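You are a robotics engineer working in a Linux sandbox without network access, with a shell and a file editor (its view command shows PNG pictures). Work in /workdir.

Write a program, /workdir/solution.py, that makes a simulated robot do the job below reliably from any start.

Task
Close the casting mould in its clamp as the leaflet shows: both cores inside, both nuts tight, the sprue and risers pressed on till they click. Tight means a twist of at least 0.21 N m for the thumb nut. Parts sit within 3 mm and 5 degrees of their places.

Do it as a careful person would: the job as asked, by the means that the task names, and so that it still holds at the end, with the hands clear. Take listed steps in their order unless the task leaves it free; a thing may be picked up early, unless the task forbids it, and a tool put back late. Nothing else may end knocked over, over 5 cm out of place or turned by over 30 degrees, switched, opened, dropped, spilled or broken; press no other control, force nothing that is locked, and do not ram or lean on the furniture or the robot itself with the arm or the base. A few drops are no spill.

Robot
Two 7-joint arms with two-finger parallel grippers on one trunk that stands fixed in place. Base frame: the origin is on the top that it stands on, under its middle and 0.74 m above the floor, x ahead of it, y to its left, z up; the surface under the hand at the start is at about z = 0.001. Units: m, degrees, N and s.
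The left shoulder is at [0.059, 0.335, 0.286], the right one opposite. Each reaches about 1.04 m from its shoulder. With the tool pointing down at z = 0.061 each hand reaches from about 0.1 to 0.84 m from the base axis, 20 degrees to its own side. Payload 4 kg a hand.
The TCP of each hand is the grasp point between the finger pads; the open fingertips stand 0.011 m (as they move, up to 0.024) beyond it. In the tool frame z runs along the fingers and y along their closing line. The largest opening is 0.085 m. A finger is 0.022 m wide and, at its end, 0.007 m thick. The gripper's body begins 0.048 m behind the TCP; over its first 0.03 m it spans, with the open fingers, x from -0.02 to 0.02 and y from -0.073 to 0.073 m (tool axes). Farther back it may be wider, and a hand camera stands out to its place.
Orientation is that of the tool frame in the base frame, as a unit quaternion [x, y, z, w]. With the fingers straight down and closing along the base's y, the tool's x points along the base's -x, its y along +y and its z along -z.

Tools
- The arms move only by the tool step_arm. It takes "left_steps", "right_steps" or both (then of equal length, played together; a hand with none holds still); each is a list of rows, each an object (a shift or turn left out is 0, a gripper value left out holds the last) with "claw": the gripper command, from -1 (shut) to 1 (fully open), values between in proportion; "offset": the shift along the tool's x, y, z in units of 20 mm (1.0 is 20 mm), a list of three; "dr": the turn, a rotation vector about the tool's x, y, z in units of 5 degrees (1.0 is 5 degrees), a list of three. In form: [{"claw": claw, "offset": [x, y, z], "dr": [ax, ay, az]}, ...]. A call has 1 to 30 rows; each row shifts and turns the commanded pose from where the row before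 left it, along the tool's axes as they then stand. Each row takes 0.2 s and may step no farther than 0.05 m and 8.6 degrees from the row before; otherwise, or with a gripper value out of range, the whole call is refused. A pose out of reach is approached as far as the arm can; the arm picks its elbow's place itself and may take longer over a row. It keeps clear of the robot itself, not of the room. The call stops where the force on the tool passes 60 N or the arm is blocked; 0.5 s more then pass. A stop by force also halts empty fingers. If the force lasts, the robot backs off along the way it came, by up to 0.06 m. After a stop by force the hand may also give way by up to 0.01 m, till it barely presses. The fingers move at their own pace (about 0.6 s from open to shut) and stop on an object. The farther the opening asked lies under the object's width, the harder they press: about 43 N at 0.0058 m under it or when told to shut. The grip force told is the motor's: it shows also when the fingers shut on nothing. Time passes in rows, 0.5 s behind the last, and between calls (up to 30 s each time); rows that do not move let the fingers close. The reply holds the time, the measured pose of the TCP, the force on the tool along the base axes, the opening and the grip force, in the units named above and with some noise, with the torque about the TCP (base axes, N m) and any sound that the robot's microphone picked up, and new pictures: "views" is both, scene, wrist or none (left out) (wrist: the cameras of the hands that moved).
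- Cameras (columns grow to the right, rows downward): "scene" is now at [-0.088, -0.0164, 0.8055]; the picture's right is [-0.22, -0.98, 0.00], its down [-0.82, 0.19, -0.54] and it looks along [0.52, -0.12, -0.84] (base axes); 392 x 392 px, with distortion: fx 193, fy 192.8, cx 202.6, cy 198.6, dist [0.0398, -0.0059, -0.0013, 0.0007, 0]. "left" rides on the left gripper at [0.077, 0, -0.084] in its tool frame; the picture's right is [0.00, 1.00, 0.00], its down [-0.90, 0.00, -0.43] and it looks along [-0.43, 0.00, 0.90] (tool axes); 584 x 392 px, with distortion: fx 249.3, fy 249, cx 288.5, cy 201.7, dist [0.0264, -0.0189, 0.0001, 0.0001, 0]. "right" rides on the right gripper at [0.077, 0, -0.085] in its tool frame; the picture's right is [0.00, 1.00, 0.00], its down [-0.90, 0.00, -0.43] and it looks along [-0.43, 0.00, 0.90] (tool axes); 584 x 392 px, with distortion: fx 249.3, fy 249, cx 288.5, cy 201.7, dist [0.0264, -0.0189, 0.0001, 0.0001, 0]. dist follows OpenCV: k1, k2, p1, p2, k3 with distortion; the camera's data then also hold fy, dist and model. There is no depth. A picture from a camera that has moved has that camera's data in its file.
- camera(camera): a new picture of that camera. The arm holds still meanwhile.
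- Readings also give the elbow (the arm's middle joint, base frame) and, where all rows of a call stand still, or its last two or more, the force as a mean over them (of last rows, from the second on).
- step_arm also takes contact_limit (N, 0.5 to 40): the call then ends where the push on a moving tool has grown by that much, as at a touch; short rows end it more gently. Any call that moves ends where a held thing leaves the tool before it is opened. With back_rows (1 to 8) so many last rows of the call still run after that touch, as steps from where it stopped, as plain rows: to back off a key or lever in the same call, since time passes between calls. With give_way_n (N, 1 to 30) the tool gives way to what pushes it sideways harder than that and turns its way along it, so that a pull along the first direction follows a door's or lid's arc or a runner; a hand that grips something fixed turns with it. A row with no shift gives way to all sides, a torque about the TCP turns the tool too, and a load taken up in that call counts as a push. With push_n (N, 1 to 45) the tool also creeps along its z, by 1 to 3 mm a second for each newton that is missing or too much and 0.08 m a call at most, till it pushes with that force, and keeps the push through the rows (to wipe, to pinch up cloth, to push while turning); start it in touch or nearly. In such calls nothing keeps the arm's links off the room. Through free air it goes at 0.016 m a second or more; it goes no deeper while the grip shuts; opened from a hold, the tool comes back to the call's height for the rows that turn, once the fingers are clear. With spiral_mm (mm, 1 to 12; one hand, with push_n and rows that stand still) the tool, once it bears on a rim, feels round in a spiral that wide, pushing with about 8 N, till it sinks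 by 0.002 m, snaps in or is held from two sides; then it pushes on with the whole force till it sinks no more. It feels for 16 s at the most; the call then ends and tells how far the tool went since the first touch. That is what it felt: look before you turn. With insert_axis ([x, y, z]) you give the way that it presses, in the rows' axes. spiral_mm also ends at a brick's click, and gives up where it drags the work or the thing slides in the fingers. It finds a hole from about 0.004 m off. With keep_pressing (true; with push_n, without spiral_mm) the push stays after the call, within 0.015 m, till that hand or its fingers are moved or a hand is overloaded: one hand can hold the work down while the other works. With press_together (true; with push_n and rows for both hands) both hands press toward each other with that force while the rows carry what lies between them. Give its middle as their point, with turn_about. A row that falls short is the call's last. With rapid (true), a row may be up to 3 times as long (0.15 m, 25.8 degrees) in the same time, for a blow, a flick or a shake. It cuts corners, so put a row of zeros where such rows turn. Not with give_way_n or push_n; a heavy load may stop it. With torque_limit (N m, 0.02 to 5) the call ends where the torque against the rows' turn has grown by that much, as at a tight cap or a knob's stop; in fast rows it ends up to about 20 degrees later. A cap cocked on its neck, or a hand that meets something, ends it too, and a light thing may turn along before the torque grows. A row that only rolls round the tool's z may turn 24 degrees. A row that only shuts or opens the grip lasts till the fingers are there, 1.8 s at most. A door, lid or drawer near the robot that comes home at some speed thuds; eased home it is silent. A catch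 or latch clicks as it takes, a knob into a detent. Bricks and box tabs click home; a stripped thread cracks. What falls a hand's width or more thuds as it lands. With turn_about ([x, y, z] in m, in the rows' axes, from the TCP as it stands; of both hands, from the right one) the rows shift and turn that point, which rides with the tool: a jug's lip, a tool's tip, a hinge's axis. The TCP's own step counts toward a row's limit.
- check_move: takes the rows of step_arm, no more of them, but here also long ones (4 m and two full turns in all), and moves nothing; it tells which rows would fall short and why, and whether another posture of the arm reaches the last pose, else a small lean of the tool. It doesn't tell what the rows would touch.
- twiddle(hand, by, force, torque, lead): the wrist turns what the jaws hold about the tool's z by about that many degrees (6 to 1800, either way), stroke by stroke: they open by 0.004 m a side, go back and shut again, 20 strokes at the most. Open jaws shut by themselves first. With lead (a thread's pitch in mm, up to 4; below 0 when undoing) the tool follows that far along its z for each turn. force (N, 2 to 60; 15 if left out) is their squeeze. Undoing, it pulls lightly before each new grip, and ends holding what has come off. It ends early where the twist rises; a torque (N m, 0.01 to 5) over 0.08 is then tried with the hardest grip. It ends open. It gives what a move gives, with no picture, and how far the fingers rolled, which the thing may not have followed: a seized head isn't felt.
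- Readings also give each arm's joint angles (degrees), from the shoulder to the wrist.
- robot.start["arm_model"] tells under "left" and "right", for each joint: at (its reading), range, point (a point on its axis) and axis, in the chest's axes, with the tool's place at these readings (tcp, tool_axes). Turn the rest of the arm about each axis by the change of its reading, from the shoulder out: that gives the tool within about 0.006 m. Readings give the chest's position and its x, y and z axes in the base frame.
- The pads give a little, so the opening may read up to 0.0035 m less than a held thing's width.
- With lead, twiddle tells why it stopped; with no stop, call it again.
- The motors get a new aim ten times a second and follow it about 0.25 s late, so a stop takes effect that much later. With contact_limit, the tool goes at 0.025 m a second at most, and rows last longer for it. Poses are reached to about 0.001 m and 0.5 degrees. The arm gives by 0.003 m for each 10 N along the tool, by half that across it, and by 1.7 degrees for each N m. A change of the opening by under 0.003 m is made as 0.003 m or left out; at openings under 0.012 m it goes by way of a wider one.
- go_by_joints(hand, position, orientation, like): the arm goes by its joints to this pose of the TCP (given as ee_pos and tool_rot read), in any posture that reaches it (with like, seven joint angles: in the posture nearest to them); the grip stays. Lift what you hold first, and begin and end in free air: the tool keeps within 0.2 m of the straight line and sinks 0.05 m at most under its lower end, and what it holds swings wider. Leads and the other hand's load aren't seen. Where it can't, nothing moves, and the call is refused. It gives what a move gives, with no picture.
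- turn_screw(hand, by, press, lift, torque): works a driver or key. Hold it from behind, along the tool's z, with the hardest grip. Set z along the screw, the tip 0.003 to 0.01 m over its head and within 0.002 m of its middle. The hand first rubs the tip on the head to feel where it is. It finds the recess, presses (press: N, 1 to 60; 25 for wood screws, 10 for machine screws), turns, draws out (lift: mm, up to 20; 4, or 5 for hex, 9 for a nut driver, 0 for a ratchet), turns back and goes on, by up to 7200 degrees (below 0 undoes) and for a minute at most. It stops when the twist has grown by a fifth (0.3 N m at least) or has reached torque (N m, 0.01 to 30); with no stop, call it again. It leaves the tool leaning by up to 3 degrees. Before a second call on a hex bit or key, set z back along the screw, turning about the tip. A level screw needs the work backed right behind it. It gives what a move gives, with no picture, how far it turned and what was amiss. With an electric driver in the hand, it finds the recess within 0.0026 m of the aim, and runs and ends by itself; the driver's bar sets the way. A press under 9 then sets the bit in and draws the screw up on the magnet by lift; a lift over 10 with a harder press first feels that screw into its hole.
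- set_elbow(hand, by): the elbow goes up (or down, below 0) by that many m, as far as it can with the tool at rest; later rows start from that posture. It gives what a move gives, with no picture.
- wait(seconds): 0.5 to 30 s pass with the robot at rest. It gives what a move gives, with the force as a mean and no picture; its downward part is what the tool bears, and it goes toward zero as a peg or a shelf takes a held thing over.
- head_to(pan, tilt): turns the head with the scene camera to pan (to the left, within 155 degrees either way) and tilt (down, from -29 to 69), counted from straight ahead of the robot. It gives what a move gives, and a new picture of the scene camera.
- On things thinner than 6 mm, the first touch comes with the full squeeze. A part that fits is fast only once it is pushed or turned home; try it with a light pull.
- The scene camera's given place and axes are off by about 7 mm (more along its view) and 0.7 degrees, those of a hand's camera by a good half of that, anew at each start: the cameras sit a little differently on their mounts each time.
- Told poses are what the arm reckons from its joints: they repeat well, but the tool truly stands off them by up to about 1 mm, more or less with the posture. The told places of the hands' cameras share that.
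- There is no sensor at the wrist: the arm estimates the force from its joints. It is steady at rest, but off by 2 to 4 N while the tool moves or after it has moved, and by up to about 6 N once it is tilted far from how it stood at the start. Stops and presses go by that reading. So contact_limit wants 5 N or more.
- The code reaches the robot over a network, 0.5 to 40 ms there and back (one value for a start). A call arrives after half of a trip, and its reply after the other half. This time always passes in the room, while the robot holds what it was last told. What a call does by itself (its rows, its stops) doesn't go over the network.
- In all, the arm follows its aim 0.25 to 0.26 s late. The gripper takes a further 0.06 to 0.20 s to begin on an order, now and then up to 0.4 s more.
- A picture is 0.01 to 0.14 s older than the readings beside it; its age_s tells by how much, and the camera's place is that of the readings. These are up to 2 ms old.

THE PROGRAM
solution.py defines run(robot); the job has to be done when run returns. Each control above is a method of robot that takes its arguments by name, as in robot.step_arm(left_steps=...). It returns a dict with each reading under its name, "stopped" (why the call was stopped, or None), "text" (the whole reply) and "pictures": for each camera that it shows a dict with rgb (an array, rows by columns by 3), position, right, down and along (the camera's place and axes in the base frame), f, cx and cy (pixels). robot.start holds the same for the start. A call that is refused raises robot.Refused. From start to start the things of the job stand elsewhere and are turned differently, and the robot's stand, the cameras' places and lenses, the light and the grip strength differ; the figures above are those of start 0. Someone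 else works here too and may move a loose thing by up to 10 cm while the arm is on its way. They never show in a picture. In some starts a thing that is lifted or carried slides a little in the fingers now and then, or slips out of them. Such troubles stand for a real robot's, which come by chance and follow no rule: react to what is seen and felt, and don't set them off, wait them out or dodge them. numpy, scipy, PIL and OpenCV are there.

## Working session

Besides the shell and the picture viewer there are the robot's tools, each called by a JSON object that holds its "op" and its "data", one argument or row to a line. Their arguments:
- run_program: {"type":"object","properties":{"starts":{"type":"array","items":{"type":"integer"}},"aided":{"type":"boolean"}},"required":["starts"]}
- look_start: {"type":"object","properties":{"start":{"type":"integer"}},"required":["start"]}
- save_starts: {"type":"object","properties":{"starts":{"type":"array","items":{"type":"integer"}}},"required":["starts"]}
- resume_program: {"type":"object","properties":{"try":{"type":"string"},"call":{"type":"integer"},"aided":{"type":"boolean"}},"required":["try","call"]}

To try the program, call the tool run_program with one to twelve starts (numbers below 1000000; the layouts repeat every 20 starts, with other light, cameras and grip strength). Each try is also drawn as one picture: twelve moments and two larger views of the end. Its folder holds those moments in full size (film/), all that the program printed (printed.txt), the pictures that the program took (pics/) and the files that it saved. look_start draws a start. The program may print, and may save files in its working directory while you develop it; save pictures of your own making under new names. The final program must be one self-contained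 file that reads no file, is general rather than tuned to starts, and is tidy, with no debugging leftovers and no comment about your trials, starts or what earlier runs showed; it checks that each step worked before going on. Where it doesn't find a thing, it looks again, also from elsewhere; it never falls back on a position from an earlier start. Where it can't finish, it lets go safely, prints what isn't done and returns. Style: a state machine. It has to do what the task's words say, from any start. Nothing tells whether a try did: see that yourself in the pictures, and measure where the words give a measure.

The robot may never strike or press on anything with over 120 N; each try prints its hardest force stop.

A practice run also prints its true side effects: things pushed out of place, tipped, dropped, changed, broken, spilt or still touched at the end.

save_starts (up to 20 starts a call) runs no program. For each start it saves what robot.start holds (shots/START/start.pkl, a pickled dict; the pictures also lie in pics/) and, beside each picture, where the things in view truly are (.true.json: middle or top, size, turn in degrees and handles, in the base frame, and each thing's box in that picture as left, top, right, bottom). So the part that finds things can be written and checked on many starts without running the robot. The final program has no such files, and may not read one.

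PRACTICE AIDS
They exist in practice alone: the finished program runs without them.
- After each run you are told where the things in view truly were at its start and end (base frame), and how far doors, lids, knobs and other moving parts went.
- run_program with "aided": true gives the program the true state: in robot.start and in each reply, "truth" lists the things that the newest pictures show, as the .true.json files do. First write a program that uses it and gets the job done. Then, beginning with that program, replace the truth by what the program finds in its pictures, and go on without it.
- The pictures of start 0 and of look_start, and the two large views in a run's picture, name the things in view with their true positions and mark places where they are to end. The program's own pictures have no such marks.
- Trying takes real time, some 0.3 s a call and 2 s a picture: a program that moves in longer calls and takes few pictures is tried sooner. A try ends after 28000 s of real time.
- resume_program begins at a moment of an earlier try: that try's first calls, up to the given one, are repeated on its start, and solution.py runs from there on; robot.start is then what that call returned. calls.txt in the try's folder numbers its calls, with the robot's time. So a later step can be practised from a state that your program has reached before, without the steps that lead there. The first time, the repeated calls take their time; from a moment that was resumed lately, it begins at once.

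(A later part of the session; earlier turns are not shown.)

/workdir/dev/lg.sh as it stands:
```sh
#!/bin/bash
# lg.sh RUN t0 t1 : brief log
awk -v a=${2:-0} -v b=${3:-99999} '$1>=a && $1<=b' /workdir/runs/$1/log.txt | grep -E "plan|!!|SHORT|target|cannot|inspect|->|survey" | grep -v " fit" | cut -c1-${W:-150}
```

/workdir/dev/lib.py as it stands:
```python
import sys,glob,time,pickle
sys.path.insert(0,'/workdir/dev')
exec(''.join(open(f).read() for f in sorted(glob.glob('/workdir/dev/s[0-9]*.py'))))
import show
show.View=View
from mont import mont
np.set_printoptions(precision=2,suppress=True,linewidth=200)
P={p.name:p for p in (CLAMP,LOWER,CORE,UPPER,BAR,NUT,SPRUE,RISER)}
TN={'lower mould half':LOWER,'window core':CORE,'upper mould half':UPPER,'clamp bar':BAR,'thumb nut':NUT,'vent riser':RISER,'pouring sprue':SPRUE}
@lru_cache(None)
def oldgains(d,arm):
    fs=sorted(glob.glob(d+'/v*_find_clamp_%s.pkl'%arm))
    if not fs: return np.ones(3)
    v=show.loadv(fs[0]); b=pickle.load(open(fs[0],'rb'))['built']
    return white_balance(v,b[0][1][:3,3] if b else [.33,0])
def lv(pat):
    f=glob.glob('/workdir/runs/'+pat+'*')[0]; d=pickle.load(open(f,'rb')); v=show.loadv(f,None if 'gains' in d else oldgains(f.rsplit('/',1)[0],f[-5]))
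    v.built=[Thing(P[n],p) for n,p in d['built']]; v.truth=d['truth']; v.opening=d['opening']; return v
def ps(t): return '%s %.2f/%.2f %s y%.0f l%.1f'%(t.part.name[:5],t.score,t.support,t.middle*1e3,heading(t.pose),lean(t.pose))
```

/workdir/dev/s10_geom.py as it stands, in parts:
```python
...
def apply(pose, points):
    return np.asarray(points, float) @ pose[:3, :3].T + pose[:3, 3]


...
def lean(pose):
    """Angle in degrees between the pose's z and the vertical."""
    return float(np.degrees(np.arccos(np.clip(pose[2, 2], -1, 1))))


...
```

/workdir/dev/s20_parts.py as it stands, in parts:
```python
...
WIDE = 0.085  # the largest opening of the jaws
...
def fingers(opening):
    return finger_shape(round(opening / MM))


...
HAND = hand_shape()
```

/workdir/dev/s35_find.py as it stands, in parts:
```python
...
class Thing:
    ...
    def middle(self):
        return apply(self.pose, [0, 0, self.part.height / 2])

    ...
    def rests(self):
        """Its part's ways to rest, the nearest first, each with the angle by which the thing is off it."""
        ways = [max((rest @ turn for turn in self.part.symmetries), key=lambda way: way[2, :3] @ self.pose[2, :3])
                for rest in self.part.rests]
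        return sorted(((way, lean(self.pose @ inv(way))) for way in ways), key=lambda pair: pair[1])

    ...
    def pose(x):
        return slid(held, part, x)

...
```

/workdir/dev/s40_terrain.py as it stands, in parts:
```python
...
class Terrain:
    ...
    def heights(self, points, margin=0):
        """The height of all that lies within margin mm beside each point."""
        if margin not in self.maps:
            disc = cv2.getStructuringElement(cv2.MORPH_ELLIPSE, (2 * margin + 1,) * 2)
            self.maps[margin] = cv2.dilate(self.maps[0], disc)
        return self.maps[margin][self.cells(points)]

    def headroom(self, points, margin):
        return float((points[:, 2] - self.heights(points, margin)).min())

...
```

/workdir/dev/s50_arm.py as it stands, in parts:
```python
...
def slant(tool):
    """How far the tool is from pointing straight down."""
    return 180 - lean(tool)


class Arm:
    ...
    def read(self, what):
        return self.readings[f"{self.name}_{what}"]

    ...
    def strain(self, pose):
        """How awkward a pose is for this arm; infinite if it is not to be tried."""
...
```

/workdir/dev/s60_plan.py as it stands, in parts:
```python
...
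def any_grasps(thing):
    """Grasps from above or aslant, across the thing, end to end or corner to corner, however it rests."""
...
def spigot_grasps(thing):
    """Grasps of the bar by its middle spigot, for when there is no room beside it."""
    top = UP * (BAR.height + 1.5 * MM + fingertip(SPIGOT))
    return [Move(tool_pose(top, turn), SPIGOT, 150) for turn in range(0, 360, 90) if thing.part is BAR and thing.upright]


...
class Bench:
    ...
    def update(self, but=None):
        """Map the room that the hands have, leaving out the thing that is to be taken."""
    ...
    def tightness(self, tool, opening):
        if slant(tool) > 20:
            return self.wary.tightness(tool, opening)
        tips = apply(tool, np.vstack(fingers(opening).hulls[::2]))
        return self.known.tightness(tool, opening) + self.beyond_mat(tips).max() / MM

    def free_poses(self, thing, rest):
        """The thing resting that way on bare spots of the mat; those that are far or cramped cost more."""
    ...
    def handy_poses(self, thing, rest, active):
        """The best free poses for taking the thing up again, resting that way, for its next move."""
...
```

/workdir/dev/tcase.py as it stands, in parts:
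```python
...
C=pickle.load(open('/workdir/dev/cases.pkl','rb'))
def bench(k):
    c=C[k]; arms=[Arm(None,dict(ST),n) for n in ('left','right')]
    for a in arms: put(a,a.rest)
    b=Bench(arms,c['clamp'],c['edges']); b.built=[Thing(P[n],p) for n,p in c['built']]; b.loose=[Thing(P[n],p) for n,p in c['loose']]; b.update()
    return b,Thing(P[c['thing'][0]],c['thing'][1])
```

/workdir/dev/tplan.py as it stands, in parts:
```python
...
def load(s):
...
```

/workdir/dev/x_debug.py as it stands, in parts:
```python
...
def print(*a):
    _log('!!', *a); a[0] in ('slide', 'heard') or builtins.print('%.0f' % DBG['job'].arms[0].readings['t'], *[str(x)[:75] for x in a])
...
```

{"op": "resume_program", "data": {
  "try": "026_start44",
  "call": 160,
  "aided": true
}}

```text
start 44: the program ran to its end; ended at 588 s after 151 calls; force stops 0; side effects: none; picture: runs/040_start44/film.png
truly, at the start (base frame, m): lower mould half middle [0.142, 0.18, 0.014], turned -100.0 degrees; window core middle [0.229, -0.119, 0.014], turned -7.0 degrees; window core middle [0.345, -0.071, 0.014], turned -59.0 degrees; upper mould half middle [0.261, 0.252, 0.016], turned -49.0 degrees; clamp bar middle [0.171, -0.042, 0.011], turned 97.0 degrees; thumb nut middle [0.367, 0.198, 0.01], turned 138.0 degrees; vent riser middle [0.394, -0.057, 0.009], turned -48.0 degrees; thumb nut middle [0.278, -0.154, 0.01], turned 127.0 degrees; vent riser middle [0.229, 0.154, 0.009], turned 71.0 degrees; pouring sprue middle [0.189, 0.1, 0.017], turned -174.0 degrees; model railway signal middle [0.393, 0.399, 0.028], turned -90.0 degrees; model coal wagon middle [0.318, 0.375, 0.016], turned -94.0 degrees; mould leaflet middle [0.542, 0.045, 0.133], turned -90.0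 degrees; model lamp post middle [0.393, 0.485, 0.027], turned -90.0 degrees; model steam engine middle [0.318, 0.475, 0.022], turned -85.0 degrees; sluice gate middle [0.248, -0.276, 0.022], turned -94.0 degrees
truly, at the end (base frame, m): lower mould half middle [0.288, 0.045, 0.024], turned -90.0 degrees; upper mould half middle [0.288, 0.046, 0.046], turned -90.0 degrees; clamp bar middle [0.287, 0.044, 0.069], turned -90.0 degrees; thumb nut middle [0.367, 0.198, 0.01], turned 138.0 degrees; vent riser middle [0.398, -0.065, 0.009], turned -104.0 degrees; thumb nut middle [0.278, -0.154, 0.01], turned 127.0 degrees; vent riser middle [0.229, 0.154, 0.009], turned 71.0 degrees; pouring sprue middle [0.189, 0.1, 0.017], turned -174.0 degrees; model steam engine middle [0.318, 0.475, 0.022], turned -85.0 degrees; scenic mill base middle [0.273, -0.581, 0.027], turned -90.0 degrees; model poplar tree middle [0.283, -0.411, 0.039], turned -85.0 degrees; watermill leaflet middle [0.542, -0.581, 0.133], turned -90.0 degrees; model lamp post middle [0.393, 0.485, 0.027], turned -90.0 degrees; scenic river base middle [0.293, 0.685, 0.01], turned -90.0 degrees; long brick parapet middle [0.25, 0.42, 0.011], turned -90.0 degrees; viaduct leaflet middle [0.542, 0.685, 0.133], turned -90.0 degrees
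453 grasp: the clamp bar is not between the fingers
588 Not done: thumb nut not fitted; thumb nut not fitted; sprue not fitted; ris
```

```bash
cd /workdir; for r in "037_start60 0 910" "038_start40 0 340" "039_start43 0 290" "040_start44"; do echo == $r; dev/lg.sh $r | head -32; done; grep -v " fit" runs/037_start60/log.txt | awk '$1>700 && $1<750' | cut -c1-220 | head -20
```

```text
== 037_start60 0 910
 695.4 inspect r clamp bar
 709.8     -> choose cpu 33.3
 709.8     plan r cost 412 op 47 tw 204>34 tilt 0 [396.4 157.3 20.0] y90.0 l153.0 cpu 0.5
 746.8 !! grasp: the fingers met something on the way down to the clamp bar
 750.0 inspect r clamp bar
 764.1     -> choose cpu 51.8
 764.1     plan r cost 444 op 47 tw 204>33 tilt 0 [396.4 157.3 20.0] y90.0 l153.0 cpu 0.5
 823.9     target clamp 0.00 [396.4 157.3 20.0] y90.0 l153.0 cpu 4.4 v010 TRUE-est [-2.14 -2.32  3.42] tilt 165
 823.9 inspect r clamp bar
 842.2     -> choose cpu 39.2
 842.2     plan r cost 388 op 85 tw 308>118 tilt 0 [221.4 157.3 20.0] y90.0 l153.0 cpu 0.4
 879.9 !! grasp: the clamp bar is not between the fingers
 891.9 inspect r clamp bar
 908.0     -> choose cpu 34.9
 908.0 !! choose: no way to take the clamp bar
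== 038_start40 0 340
 316.6 inspect l clamp bar
 328.9     -> choose cpu 27.9
 328.9 !! choose: no way to take the clamp bar
== 039_start43 0 290
 268.9 inspect r clamp bar
 283.5     -> choose cpu 32.3
 283.5 !! choose: no way to take the clamp bar
== 040_start44
 281.1 inspect r clamp bar
 295.4     -> choose cpu 28.1
 329.4     plan l cost 542 op 54 tw 278>159 tilt 20 [154.6 208.0 20.0] y90.0 l153.0 cpu 0.5
 369.4     target clamp 0.93 [155.0 206.5 19.4] y90.7 l153.0 cpu 4.7 v006 TRUE-est [-1.68  0.53 -2.9 ] tilt 153
 369.4     plan r cost 122 op 54 tw 198>159 tilt 45 [156.7 -117.0 74.0] y0.0 l90.0 cpu 0.2
 411.4     target clamp 0.91 [157.8 -116.9 73.4] y-0.1 l89.9 cpu 4.7 v010 TRUE-est [-3.77 -0.1   0.64] tilt 90
 411.4     plan l cost 310 op 54 tw 258>169 tilt 0 [151.7 -172.0 74.0] y-90.0 l90.0 cpu 0.5
 437.3     target clamp 0.56 [140.8 -162.3 73.4] y-90.7 l90.1 cpu 3.3 v014 TRUE-est [0.26 3.35 0.62] tilt 90
 437.3     plan l cost 494 op 40 tw 277>118 tilt 20 [176.7 -147.0 74.0] y90.0 l90.0 cpu 0.5
 453.3 !! grasp: the clamp bar is not between the fingers
 456.1 inspect l clamp bar
 473.1     -> choose cpu 58.2
 473.1     plan l cost 311 op 54 tw 200>169 tilt 0 [151.7 -172.0 74.0] y90.0 l90.0 cpu 0.5
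 523.2     target clamp 0.88 [151.7 -171.9 73.2] y89.2 l90.0 cpu 5.1 v022 TRUE-est [0.24 3.88 0.81] tilt 90
 523.2     plan l cost 71 op 54 tw 159>233 tilt 45 [151.8 -92.0 2.0] y-180.0 l0.0 cpu 0.2
 557.9     target clamp 0.78 [152.2 -92.0 1.4] y180.0 l0.0 cpu 4.9 v026 TRUE-est [-0.23 -0.03  4.63] tilt 0
 557.9     plan l cost 51 op 54 tw 257>141 tilt 0 seat cpu 0.1
 709.8     -> choose cpu 33.3
 709.8 choose r clamp bar
 709.8     plan r cost 412 op 47 tw 204>34 tilt 0 [396.4 157.3 20.0] y90.0 l153.0 cpu 0.5
 709.8 approach r clamp bar
 744.3 grasp r clamp bar
 746.8       {'contact_limit': 9} [247.9 -19.4 36.7] y-97.5 l179.6 F [-0.4, 0.4, 2.4] T [-0.08, -0.35, -0.32] op 0.0472 0.3  stops so far: 1, the hardest at 60 N | stopped in row 7 (right hand): the force on the tool cha
 746.8 !! grasp: the fingers met something on the way down to the clamp bar
 746.8 recover r clamp bar
```

```bash
cd /workdir; python3 dev/show.py runs/037_start60/v00[23]*.pkl runs/038_start40/v00[12]*.pkl runs/039_start43/v00[12]*.pkl -c 3 -s 440 -F -n
```

```text
(no output)
```

View /workdir/a.png

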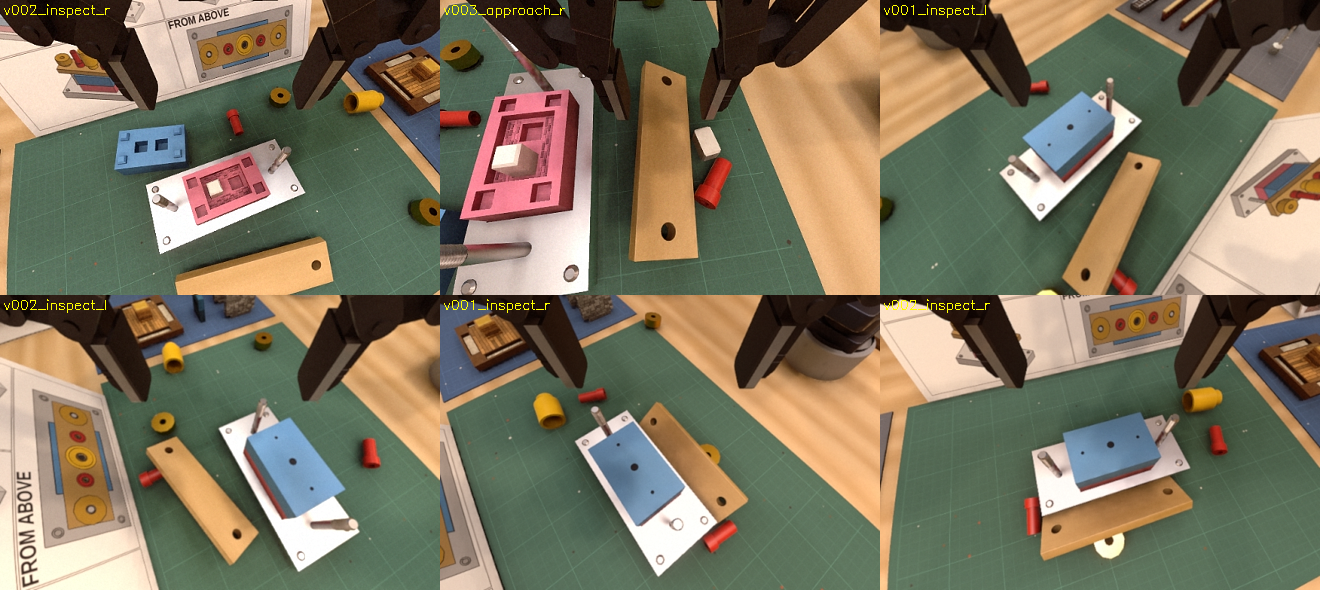

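```bash
cd /workdir; cat >> dev/tcase.py <<'EOF'
def dumped(run,n=0):
    f=sorted(glob.glob('/workdir/runs/%s/choose_*.pkl'%run))[n]; C[f]=pickle.load(open(f,'rb')); return bench(f)
def why(b,t):
    b.loose.append(t); b.update(but=t); print(ps(t),[(round(lean(r)),round(o)) for r,o in t.rests])
    G=any_grasps(t)+spigot_grasps(t); R=[]
    for g in G:
        tool=t.pose@g.grasp; op=min(g.width+.007,WIDE); ter=b.wary if slant(tool)>20 else b.known
        h,p=apply(tool,HAND.skin),apply(tool,fingers(op).skin)
        R.append((round(g.width*1e3),round(slant(tool)),round(ter.headroom(h,4)*1e3),round(ter.headroom(p,1)*1e3,1),round(min(999,min(a.strain(tool) for a in b.arms))),round(g.cost),b.tightness(tool,op),(p[(p[:,2]-ter.heights(p,1)).argmin()]*1e3).round()))
    print(len(G),'grasps',sum(r[6]<np.inf and r[4]<999 for r in R),'free')
    for r in sorted(R,key=lambda r:-min(r[3],r[2]))[:5]: print('  ',r)
    for r,o in t.rests[:2]: print('  rest',round(lean(r)),len(b.free_poses(t,r)),len(b.handy_poses(t,r,b.arms[1])))
    b.loose.remove(t)
EOF
cat > /tmp/c7.py <<'EOF'
exec(open('/workdir/dev/tcase.py').read())
for run in ('038_start40','039_start43'):
  for n in (0,1):
    b,t=dumped(run,n); why(b,t); print([ps(x)[:6]+str((x.middle[:2]*1e3).round()) for x in b.loose])
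EOF
python3 /tmp/c7.py
```

```text
clamp 0.00/0.00 [426.81 -28.45  14.94] y105 l153.3 [(153, 0), (90, 90), (0, 153)]
128 grasps 0 free
   (40, 20, 67, -5.0, 11, 160, inf, array([410., -57.,  11.]))
   (40, 20, 64, -5.0, 15, 160, inf, array([410., -57.,  11.]))
   (40, 0, 91, -6.6, 4, 50, np.float64(inf), array([407., -45.,  10.]))
   (40, 0, 91, -6.6, 4, 70, np.float64(inf), array([410., -57.,  10.]))
   (40, 0, 91, -6.6, 4, 100, np.float64(inf), array([409., -51.,  10.]))
  rest 153 244 21
  rest 90 312 47
['riser [419. -51.]', 'thumb [ 237. -206.]', 'thumb [ 434. -127.]', 'riser [224.  20.]', 'sprue [ 385. -230.]']
clamp 0.00/0.00 [426.63 -28.77  14.8 ] y105 l153.4 [(153, 0), (90, 90), (0, 153)]
130 grasps 0 free
   (40, 20, 69, -5.1, 11, 130, np.float64(inf), array([409., -58.,  11.]))
   (40, 20, 68, -5.1, 12, 130, np.float64(inf), array([409., -58.,  11.]))
   (40, 20, 67, -5.2, 11, 160, np.float64(inf), array([410., -57.,  11.]))
   (40, 20, 63, -5.2, 15, 160, np.float64(inf), array([410., -57.,  11.]))
   (40, 0, 90, -6.8, 4, 50, np.float64(inf), array([407., -46.,   9.]))
  rest 153 244 21
  rest 90 312 47
['riser [419. -51.]', 'thumb [ 237. -206.]', 'thumb [ 434. -127.]', 'riser [224.  20.]', 'sprue [ 385. -230.]']
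clamp 0.00/0.00 [282.82   7.37  17.25] y90 l137.4 [(153, 16), (90, 90), (0, 137)]
40 grasps 0 free
   (33, 35, 15, -38.8, 30, 183, inf, array([312., -23.,  21.]))
   (33, 35, 15, -38.8, 22, 183, inf, array([312., -23.,  21.]))
   (33, 35, 39, -41.9, 25, 183, inf, array([333.,  53.,  41.]))
   (33, 35, 63, -41.9, 999, 183, inf, array([333.,  53.,  41.]))
   (36, 20, 57, -49.0, 17, 165, np.float64(inf), array([312.,  34.,  11.]))
  rest 153 180 13
  rest 90 240 34
['sprue [ 381. -148.]', 'riser [ 325. -140.]', 'thumb [263.  20.]', 'thumb [ 165. -220.]', 'riser [306.  88.]']
clamp 0.00/0.00 [282.91   7.59  17.5 ] y90 l138.5 [(153, 14), (90, 90), (0, 139)]
40 grasps 0 free
   (34, 35, 39, -41.8, 25, 183, inf, array([333.,  54.,  42.]))
   (34, 35, 63, -41.8, 999, 183, inf, array([333.,  54.,  42.]))
   (35, 35, 15, -44.3, 30, 183, inf, array([312., -19.,  16.]))
   (35, 35, 15, -44.3, 22, 183, inf, array([312., -19.,  16.]))
   (37, 20, 57, -48.9, 17, 165, np.float64(inf), array([312.,  34.,  11.]))
  rest 153 180 13
  rest 90 240 34
['sprue [ 381. -148.]', 'riser [ 325. -140.]', 'thumb [263.  20.]', 'thumb [ 165. -220.]', 'riser [306.  88.]']
```

```bash
cd /workdir && ls dev && wc -l dev/s*.py && cat dev/build.sh && tail -5 solution.py | cut -c1-300
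```

```text
addloose.py
ba.py
ba_left.pkl
ba_right.pkl
build.sh
cases.pkl
col.py
ed.py
lg.sh
lib.py
lib0.py
lib1.py
meas.py
meas2.py
mont.py
s10_geom.py
s20_parts.py
s30_view.py
s35_find.py
s40_terrain.py
s50_arm.py
s60_plan.py
s70_job.py
show.py
st012.pkl
tany.py
tcase.py
tfind.py
theld.py
them.py
tmap.py
tplan.py
treg.py
tslide.py
x_base.py
x_data.py
x_debug.py
x_nut.py
x_phys.py
x_tip.py
x_torque.py
  162 dev/s10_geom.py
  134 dev/s20_parts.py
  122 dev/s30_view.py
  391 dev/s35_find.py
   47 dev/s40_terrain.py
  170 dev/s50_arm.py
  314 dev/s60_plan.py
  588 dev/s70_job.py
   28 dev/show.py
 1956 total
#!/bin/bash
# usage: build.sh final | dev [state.pkl]
cd /workdir/dev
cat s[0-9]*.py > ../solution.py
if [ "$1" != final ]; then cat x_debug.py >> ../solution.py; [ -n "$2" ] && echo "RESUME = '$2'" >> ../solution.py; fi
cd ..; python3 -c "import solution" && wc -l solution.py
    if RESUME:
        _restore(j, RESUME); j.prepare = j.next_step
        if UNCLEAR: j.unclear, j.troubles = np.array(UNCLEAR) * MM, 1
    j.run()
RESUMES = {697.9: ('028_start60', (339,-5,100), 5), 316.6: ('026_start40', (400,-20,80), 5), 268.9: ('026_start43', (320,10,80), 5), 281.1: ('026_start44', (360,10,80), 5)}
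```

```bash
cd /workdir && mkdir -p bak/c7 && cp dev/s[0-9]*.py dev/x_debug.py bak/c7/ && dev/build.sh final && cat dev/s10_geom.py dev/s20_parts.py dev/s30_view.py
```

```text
1928 solution.py
from copy import copy
from dataclasses import dataclass, replace
from functools import cached_property, lru_cache
from itertools import product

import cv2
import numpy as np
from scipy.spatial.transform import Rotation

MM = 0.001
UP = np.array([0.0, 0.0, 1.0])


# ---------------------------------------------------------------- geometry

def frame(position=(0, 0, 0), yaw=0.0, pitch=0.0, roll=0.0):
    """A rigid transform: a shift, then turns in degrees about z, y and x."""
    out = np.eye(4)
    out[:3, :3] = Rotation.from_euler("ZYX", [yaw, pitch, roll], degrees=True).as_matrix()
    out[:3, 3] = position
    return out


def nudge(x):
    """The transform for a shift (m) and a rotation vector (degrees)."""
    out = np.eye(4)
    out[:3, :3] = cv2.Rodrigues(np.radians(np.asarray(x[3:6], float)))[0]
    out[:3, 3] = x[:3]
    return out


def inv(pose):
    out = np.eye(4)
    out[:3, :3] = pose[:3, :3].T
    out[:3, 3] = -pose[:3, :3].T @ pose[:3, 3]
    return out


def apply(pose, points):
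    return np.asarray(points, float) @ pose[:3, :3].T + pose[:3, 3]


def shifted(pose, shift):
    """The pose moved along the base axes."""
    out = pose.copy()
    out[:3, 3] += shift
    return out


def unit(v):
    return v / np.maximum(np.linalg.norm(v, axis=-1, keepdims=True), 1e-12)


def turn_between(a, b):
    """Rotation vector in degrees, in a's axes, that turns pose a into pose b."""
    return Rotation.from_matrix(a[:3, :3].T @ b[:3, :3]).as_rotvec(degrees=True)


def heading(pose, axis=0):
    return float(np.degrees(np.arctan2(pose[1, axis], pose[0, axis])))


def lean(pose):
    """Angle in degrees between the pose's z and the vertical."""
    return float(np.degrees(np.arccos(np.clip(pose[2, 2], -1, 1))))


def wrap(angle, period=360.0):
    return (angle + period / 2) % period - period / 2


def rectangle(length, width, x=0.0, y=0.0):
    return np.array([[1, 1], [-1, 1], [-1, -1], [1, -1]]) * [length / 2, width / 2] + [x, y]


def circle(diameter, x=0.0, y=0.0, sides=24):
    a = np.arange(sides) * 2 * np.pi / sides
    return np.c_[np.cos(a), np.sin(a)] * diameter / 2 + [x, y]


class Shape:
    """A part as convex solids and sampled edges. It is built in mm and kept in m."""

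    def __init__(self, spacing=2.0):
        self.spacing = spacing
        self.samples = np.zeros((0, 13))  # point, tangent, both face normals, outline only
        self.solids = []
        self.hulls = []                   # the corners of each solid
        self.skin = np.zeros((0, 3))      # points all over the solids

    def _edge(self, a, b, normal_a, normal_b, outline_only=False):
        length = np.linalg.norm(b - a)
        margin = min(0.8 / length, 0.25) if length > 2 * self.spacing else 0.0
        count = max(1, int(length / self.spacing + 0.37))
        along = margin + (1 - 2 * margin) * (np.arange(count) + 0.5) / count
        rest = np.r_[unit(b - a), normal_a, normal_b, outline_only]
        rows = np.c_[(a + along[:, None] * (b - a)) * MM, np.tile(rest, (count, 1))]
        self.samples = np.vstack([self.samples, rows])

    def solid(self, outline, z0, z1, top=None, edges="foot side top"):
        """A prism over the outline, or a frustum if the top outline differs."""
        low = np.c_[outline, np.full(len(outline), z0)]
        high = np.c_[outline if top is None else top, np.full(len(outline), z1)]
        normals = unit(np.cross(np.roll(low, -1, 0) - low, high - low))
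        for i, normal in enumerate(normals):
            j = (i + 1) % len(low)
            if "foot" in edges:
                self._edge(low[i], low[j], normal, -UP)
            if "top" in edges:
                self._edge(high[i], high[j], normal, UP)
            if "side" in edges:
                self._edge(low[i], high[i], normal, normals[i - 1], len(low) > 4)
        offsets = np.r_[(normals * low).sum(1), z1, -z0] * MM
        self.solids.append((np.vstack([normals, UP, -UP]), offsets))
        self.hulls.append(np.vstack([low, high]) * MM)
        step = 2.5 * self.spacing
        for a, b in ((low, high), (low, low * 0 + low.mean(0)), (high, high * 0 + high.mean(0))):
            for ring in np.linspace(a, b, int(np.linalg.norm(b - a, axis=1).max() / step) + 2):
                count = int(np.linalg.norm(ring - np.roll(ring, 1, 0), axis=1).max() / step) + 1
                points = np.linspace(ring, np.roll(ring, 1, 0), count, endpoint=False)
                self.skin = np.vstack([self.skin, points.reshape(-1, 3) * MM])
        return self

    def rim(self, outline, z, facing=1):
        """The edge of an opening or a mark in a level face."""
        points = np.c_[outline, np.full(len(outline), z)]
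        for a, b in zip(points, np.roll(points, -1, 0)):
            self._edge(a, b, facing * UP, facing * UP)
        return self

    def narrowed(self, factor):
        """The shape as it looks when squeezed along its y."""
        shape = copy(self)
        shape.samples = self.samples * np.r_[1, factor, np.ones(11)]
        shape.solids = [(normals / [1, factor, 1], offsets) for normals, offsets in self.solids]
        return shape

    def holds(self, points):
        """Which points lie well within the shape."""
        return np.any([(points @ normals.T < offsets - MM).all(1) for normals, offsets in self.solids], axis=0)

    def hides(self, points, eye, margin=-0.2 * MM):
        """Which points the shape covers when seen from the eye (all in its own frame)."""
        hidden = np.zeros(len(points), bool)
        for normals, offsets in self.solids:
            start = points @ normals.T - offsets - margin
            end = eye @ normals.T - offsets - margin
            cross = start / np.where(np.abs(start - end) < 1e-12, 1e-12, start - end)
            enter = np.where(start > end, cross, 0).max(1).clip(0)
            leave = np.where(start > end, 1, cross).min(1).clip(None, 1)
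            hidden |= enter < leave
        return hidden

    def seen_from(self, eye):
        """Indices of the edge samples that show from the eye."""
        points = self.samples[:, :3]
        sight = unit(eye - points)
        front_a = (self.samples[:, 6:9] * sight).sum(1) > 0
        front_b = (self.samples[:, 9:12] * sight).sum(1) > 0
        shown = np.where(self.samples[:, 12] > 0, front_a != front_b, front_a | front_b)
        index = np.flatnonzero(shown)
        return index[~self.hides(points[index], eye)]


# ---------------------------------------------------------------- the kit (sizes in mm)

TABLE = 0.002
WIDE = 0.085  # the largest opening of the jaws
SPIGOT = 0.0088  # the width of the one in the middle of the bar
UPRIGHT, DOWN = np.eye(4), frame(pitch=180)
TIPPED, EDGEWISE = frame(pitch=90), frame(roll=90)  # with its x down, with its y up


@dataclass(eq=False)
class Part:
    name: str
    shape: Shape
    colour: str
    height: float
    width: float = 0.0   # between the jaws
    tips: float = 0.0    # height of the fingertips over the part's foot in a grip from above
    period: float = 180  # it looks the same after this turn about its z; 0 if it is round
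    rests: tuple = (UPRIGHT,)  # the ways it may lie on the table
    soft: bool = False
    holes: tuple = ()    # where it shows dark spots, in mm

    @property
    def girth(self):
        return max(self.width, 0.6 * self.height)

    @property
    def boxy(self):
        return self.period >= 90

    @cached_property
    def symmetries(self):
        return [frame(yaw=yaw) for yaw in np.arange(0, 360, self.period or 15)]


def clamp_part():
    shape = Shape().solid(rectangle(164.3, 72.3), 0, 16, edges="top").rim(rectangle(81, 51), 16)
    for x in (1, -1):
        shape.solid(circle(7.7, 58 * x), 16, 81.3, edges="side top")
        for y in (1, -1):
            shape.rim(circle(8, 73 * x, 27 * y, sides=12), 16.5)
    return Part("clamp", shape, "white", 16 * MM, 72 * MM)


def lower_part():
    shape = Shape().solid(rectangle(80, 50), 0, 24).rim(rectangle(45.8, 33.8), 24)
    for x in (1, -1):
        for y in (1, -1):
            shape.rim(rectangle(10.2, 10.2, 31.5 * x, 15 * y), 24)
    return Part("lower mould half", shape, "pink", 24 * MM, 50 * MM, 9 * MM, 180,
                (UPRIGHT, TIPPED, EDGEWISE, DOWN), soft=True)


def core_part():
    shape = Shape(1.2).solid(rectangle(11, 11), 0, 1, top=rectangle(13, 13), edges="")
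    shape.solid(rectangle(13, 13), 1, 22)
    shape.solid(rectangle(13, 13), 22, 23, top=rectangle(11, 11), edges="")
    return Part("core", shape, "white", 23 * MM, 13 * MM, 13.5 * MM, 90, (UPRIGHT, TIPPED))


def upper_part():
    shape = Shape().solid(rectangle(80, 50), 4.5, 28.5).rim(circle(6.6), 28.5)
    for x in (1, -1):
        shape.rim(circle(3.1, 27 * x, sides=8), 28.5).rim(rectangle(14, 14, 12 * x), 4.5, facing=-1)
        for y in (1, -1):
            shape.solid(rectangle(9, 9, 31.5 * x, 15 * y), 0, 4.5, edges="")
    return Part("upper mould half", shape, "blue", 28.5 * MM, 50 * MM, 11 * MM, 180,
                (UPRIGHT, TIPPED, EDGEWISE, DOWN), soft=True, holes=((0, 0, 28.5), (12, 0, 4.5), (-12, 0, 4.5)))


def bar_part():
    shape = Shape().solid(rectangle(144, 40), 0, 10).solid(circle(SPIGOT / MM), 10, 18)
    for x in (1, -1):
        shape.rim(circle(9.5, 58 * x), 10).solid(circle(5.9, 27 * x, sides=12), 10, 16.8)
    return Part("clamp bar", shape, "tan", 10 * MM, 40 * MM, 2.5 * MM, 180, (UPRIGHT, TIPPED, frame(roll=153)),
                holes=((58, 0, 10), (-58, 0, 10), (0, 0, 18), (58, 0, 0), (-58, 0, 0)))


def nut_part():
    knob = circle(29, sides=12) @ frame(yaw=15)[:2, :2]
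    shape = Shape(1.5).solid(circle(16), 0, 5, edges="foot side").solid(knob, 5, 16)
    shape.rim(circle(8.1), 16).rim(circle(8.1), 0, facing=-1)
    return Part("thumb nut", shape, "brass", 16 * MM, 28 * MM, 7.5 * MM, 30, (UPRIGHT, TIPPED, DOWN),
                holes=((0, 0, 16), (0, 0, 0)))


def sprue_part():
    shape = Shape(1.5).solid(circle(20), 0, 10, edges="foot side").solid(circle(29), 10, 40)
    return Part("sprue", shape.rim(circle(23), 40), "yellow", 40 * MM, 29 * MM, 18 * MM, 0, (UPRIGHT, TIPPED, DOWN))


def riser_part():
    shape = Shape(1.2).solid(circle(15.8), 0, 9).solid(circle(12.5), 9, 34, edges="side top")
    shape.rim(circle(6.2, sides=12), 34).rim(circle(6.2, sides=12), 0, facing=-1)
    return Part("riser", shape, "red", 34 * MM, 12.5 * MM, 18.5 * MM, 0, (UPRIGHT, frame(pitch=93.8), DOWN))


CLAMP, LOWER, CORE, UPPER = clamp_part(), lower_part(), core_part(), upper_part()
BAR, NUT, SPRUE, RISER = bar_part(), nut_part(), sprue_part(), riser_part()
PLATE = Shape().solid(rectangle(164.3, 72.3), 0, 16, edges="top")


def fingertip(opening):
    """How far the fingertips stand beyond the TCP."""
    return float(np.sqrt(0.05715 ** 2 - (opening / 2 - 0.0049) ** 2) - 0.0327)


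@lru_cache(maxsize=None)
def finger_shape(opening_mm):
    """Both fingers with their links, in the tool frame."""
    shape = Shape(1.5)
    half, tip = opening_mm / 2, fingertip(opening_mm * MM) / MM
    for side in (1, -1):
        shape.solid(rectangle(22, 16, 0, side * (half + 8)), tip - 38, tip,
                    top=rectangle(22, 7.5, 0, side * (half + 3.75)), edges="")
        shape.solid(rectangle(40, 62, 0, side * 41), -70, tip - 36,
                    top=rectangle(38, 29, 0, side * (half + 15.5)), edges="")
    return shape


def fingers(opening):
    return finger_shape(round(opening / MM))


def hand_shape():
    """The wrist, the gripper's body and the cameras, in the tool frame."""
    shape = Shape(4.0).solid(circle(98, sides=8), -350, -78, edges="")
    shape.solid(rectangle(68, 28, 68), -115, -79, edges="").solid(rectangle(30, 40, -44), -115, -78, edges="")
    return shape.solid(rectangle(52, 96, 60), -170, -133, edges="")


HAND = hand_shape()


# ---------------------------------------------------------------- pictures and edge fitting

class View:
    """A picture from a hand's camera, which rides on the tool at the mount, or else where it is told to."""

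    def __init__(self, picture, tool, opening, mount=None, gains=(1, 1, 1)):
        self.rgb = np.asarray(picture["rgb"])
        balanced = np.minimum(self.rgb * np.array(gains), 255 * min(gains))
        self.smooth = cv2.GaussianBlur(balanced.astype(np.float32), (0, 0), 0.7)
        self.focal = np.array([picture["f"], picture.get("fy", picture["f"])])
        self.centre = np.array([picture["cx"], picture["cy"]])
        self.dist = np.array(picture.get("dist", np.zeros(5)), float)
        if mount is None:
            u, _, v = np.linalg.svd(np.c_[picture["right"], picture["down"], picture["along"]])
            told = frame(picture["position"])
            told[:3, :3] = u @ v
            mount = inv(tool) @ told
        self.tool, self.mount, self.camera = tool, mount, tool @ mount
        self.covers = [(fingers(opening), tool)]

    @property
    def eye(self):
        return self.camera[:3, 3]

    def pixels(self, local):
        """Pixels of points given in the camera's frame."""
        depth = np.maximum(local[..., 2], 1e-3)
        x, y = (local[..., 0] / depth).clip(-2, 2), (local[..., 1] / depth).clip(-2, 2)
        k1, k2, p1, p2, k3 = self.dist
        r2 = x * x + y * y
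        radial = 1 + r2 * (k1 + r2 * (k2 + r2 * k3))
        bent = np.stack([x * radial + 2 * p1 * x * y + p2 * (r2 + 2 * x * x),
                         y * radial + p1 * (r2 + 2 * y * y) + 2 * p2 * x * y], -1)
        return bent * self.focal + self.centre

    def project(self, points):
        return self.pixels(apply(inv(self.camera), points))

    def inside(self, pixels, border=6):
        size = np.array(self.rgb.shape[1::-1])
        return ((pixels >= border) & (pixels <= size - 1 - border)).all(-1)

    def shows(self, points, covers=()):
        """Which points lie in the picture and behind neither the fingers nor the covers."""
        local = apply(inv(self.camera), points)
        shown = self.inside(self.pixels(local)) & (local[:, 2] > 0.02)
        for shape, pose in [*self.covers, *covers]:
            back = inv(pose)
            shown &= ~shape.hides(apply(back, points), apply(back, self.eye), 0.8 * MM)
        return shown

    def colours(self, pixels):
        """The picture sampled at an array of pixels; black outside it."""
        flat = np.resize(pixels.astype(np.float32), (pixels.size // 2000 + 1, 1000, 2))
        found = cv2.remap(self.smooth, flat, None, cv2.INTER_LINEAR).reshape(-1, 3)
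        return found[:pixels.size // 2].reshape(*pixels.shape[:-1], 3)

    def edges_near(self, pixels, normals, reach):
        """For each pixel, the offset along its normal of the likeliest edge, and its strength."""
        offsets = np.arange(-reach - 1.5, reach + 1.6, 0.5)
        lines = pixels[:, None] + offsets[:, None] * normals[:, None]
        sideways = (normals[:, ::-1] * [1, -1])[:, None]
        profile = sum(self.colours(lines + k * sideways) for k in (-1, 0, 1)) / 3
        slope = np.linalg.norm(profile[:, 2:] - profile[:, :-2], axis=2)
        before, here, after = slope[:, :-2], slope[:, 1:-1], slope[:, 2:]
        peaks = np.where((here >= before) & (here > after), here, 0)
        best = np.argmax(np.sqrt(peaks) * np.exp(-0.5 * (offsets[2:-2] / reach) ** 2), axis=1)
        a, b, c = (part[np.arange(len(best)), best] for part in (before, here, after))
        fine = 0.25 * (a - c) / np.minimum(a - 2 * b + c, -1e-6)
        return offsets[2:-2][best] + fine.clip(-0.25, 0.25), peaks[np.arange(len(best)), best]


class Sighting:
    """The edges that one view shows of one shape near an assumed pose."""

    def __init__(self, view, shape, pose, camera, covers, reach):
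        local = inv(camera) @ pose
        index = shape.seen_from(inv(local)[:3, 3])
        index = index[view.shows(apply(view.camera @ local, shape.samples[index, :3]), covers)]
        points, tangents = shape.samples[index, :3], shape.samples[index, 3:6]
        pixels = view.pixels(apply(local, points))
        along = view.pixels(apply(local, points + tangents * MM)) - pixels
        self.view, self.index = view, index
        self.normals = unit(along[:, ::-1] * [1, -1])
        self.found, self.weights = pixels, np.zeros(len(index))
        if len(index):
            offsets, strength = view.edges_near(pixels, self.normals, reach)
            self.found = pixels + offsets[:, None] * self.normals
            self.weights = np.clip((strength - 2) / 10, 0, 1)

    def misses(self, shape, pose, camera):
        pixels = self.view.pixels(apply(inv(camera) @ pose, shape.samples[self.index, :3]))
        return ((pixels - self.found) * self.normals).sum(1)


def fit(model, spread, reaches=(5, 3, 2, 1.5), covers=()):
    """Adjust parameters, from zero, until the model's edges lie on the pictured ones.

    model(x) lists (view, shape, pose, camera); spread is how far each parameter may be off.
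    Returns the parameters and the share of the expected edges that were met.
    """
    spread = np.array(spread, float)
    x, support = np.zeros(len(spread)), 0.0
    for reach in reaches:
        sightings = [Sighting(*item, covers, reach) for item in model(x * spread)]
        weights = np.concatenate([s.weights for s in sightings])
        if len(weights) < 8:
            return x * spread, 0.0

        def misses(at):
            return np.concatenate([s.misses(*item[1:]) for s, item in zip(sightings, model(at * spread))])

        miss = misses(x)
        slopes = np.array([(misses(x + step) - miss) / 1e-3 for step in np.eye(len(x)) * 1e-3]).T
        for scale in np.array([0.8, 0.5, 0.3, 0.3]) * reach:
            trust = weights / (1 + (miss / scale) ** 2) ** 2
            step = -np.linalg.solve(slopes.T * trust @ slopes + np.eye(len(x)), slopes.T @ (trust * miss) + x)
            x, miss = x + step, miss + slopes @ step
        support = float(np.mean(np.minimum(2 * weights, 1) * (np.abs(miss) < 1)))
    return x * spread, support
```

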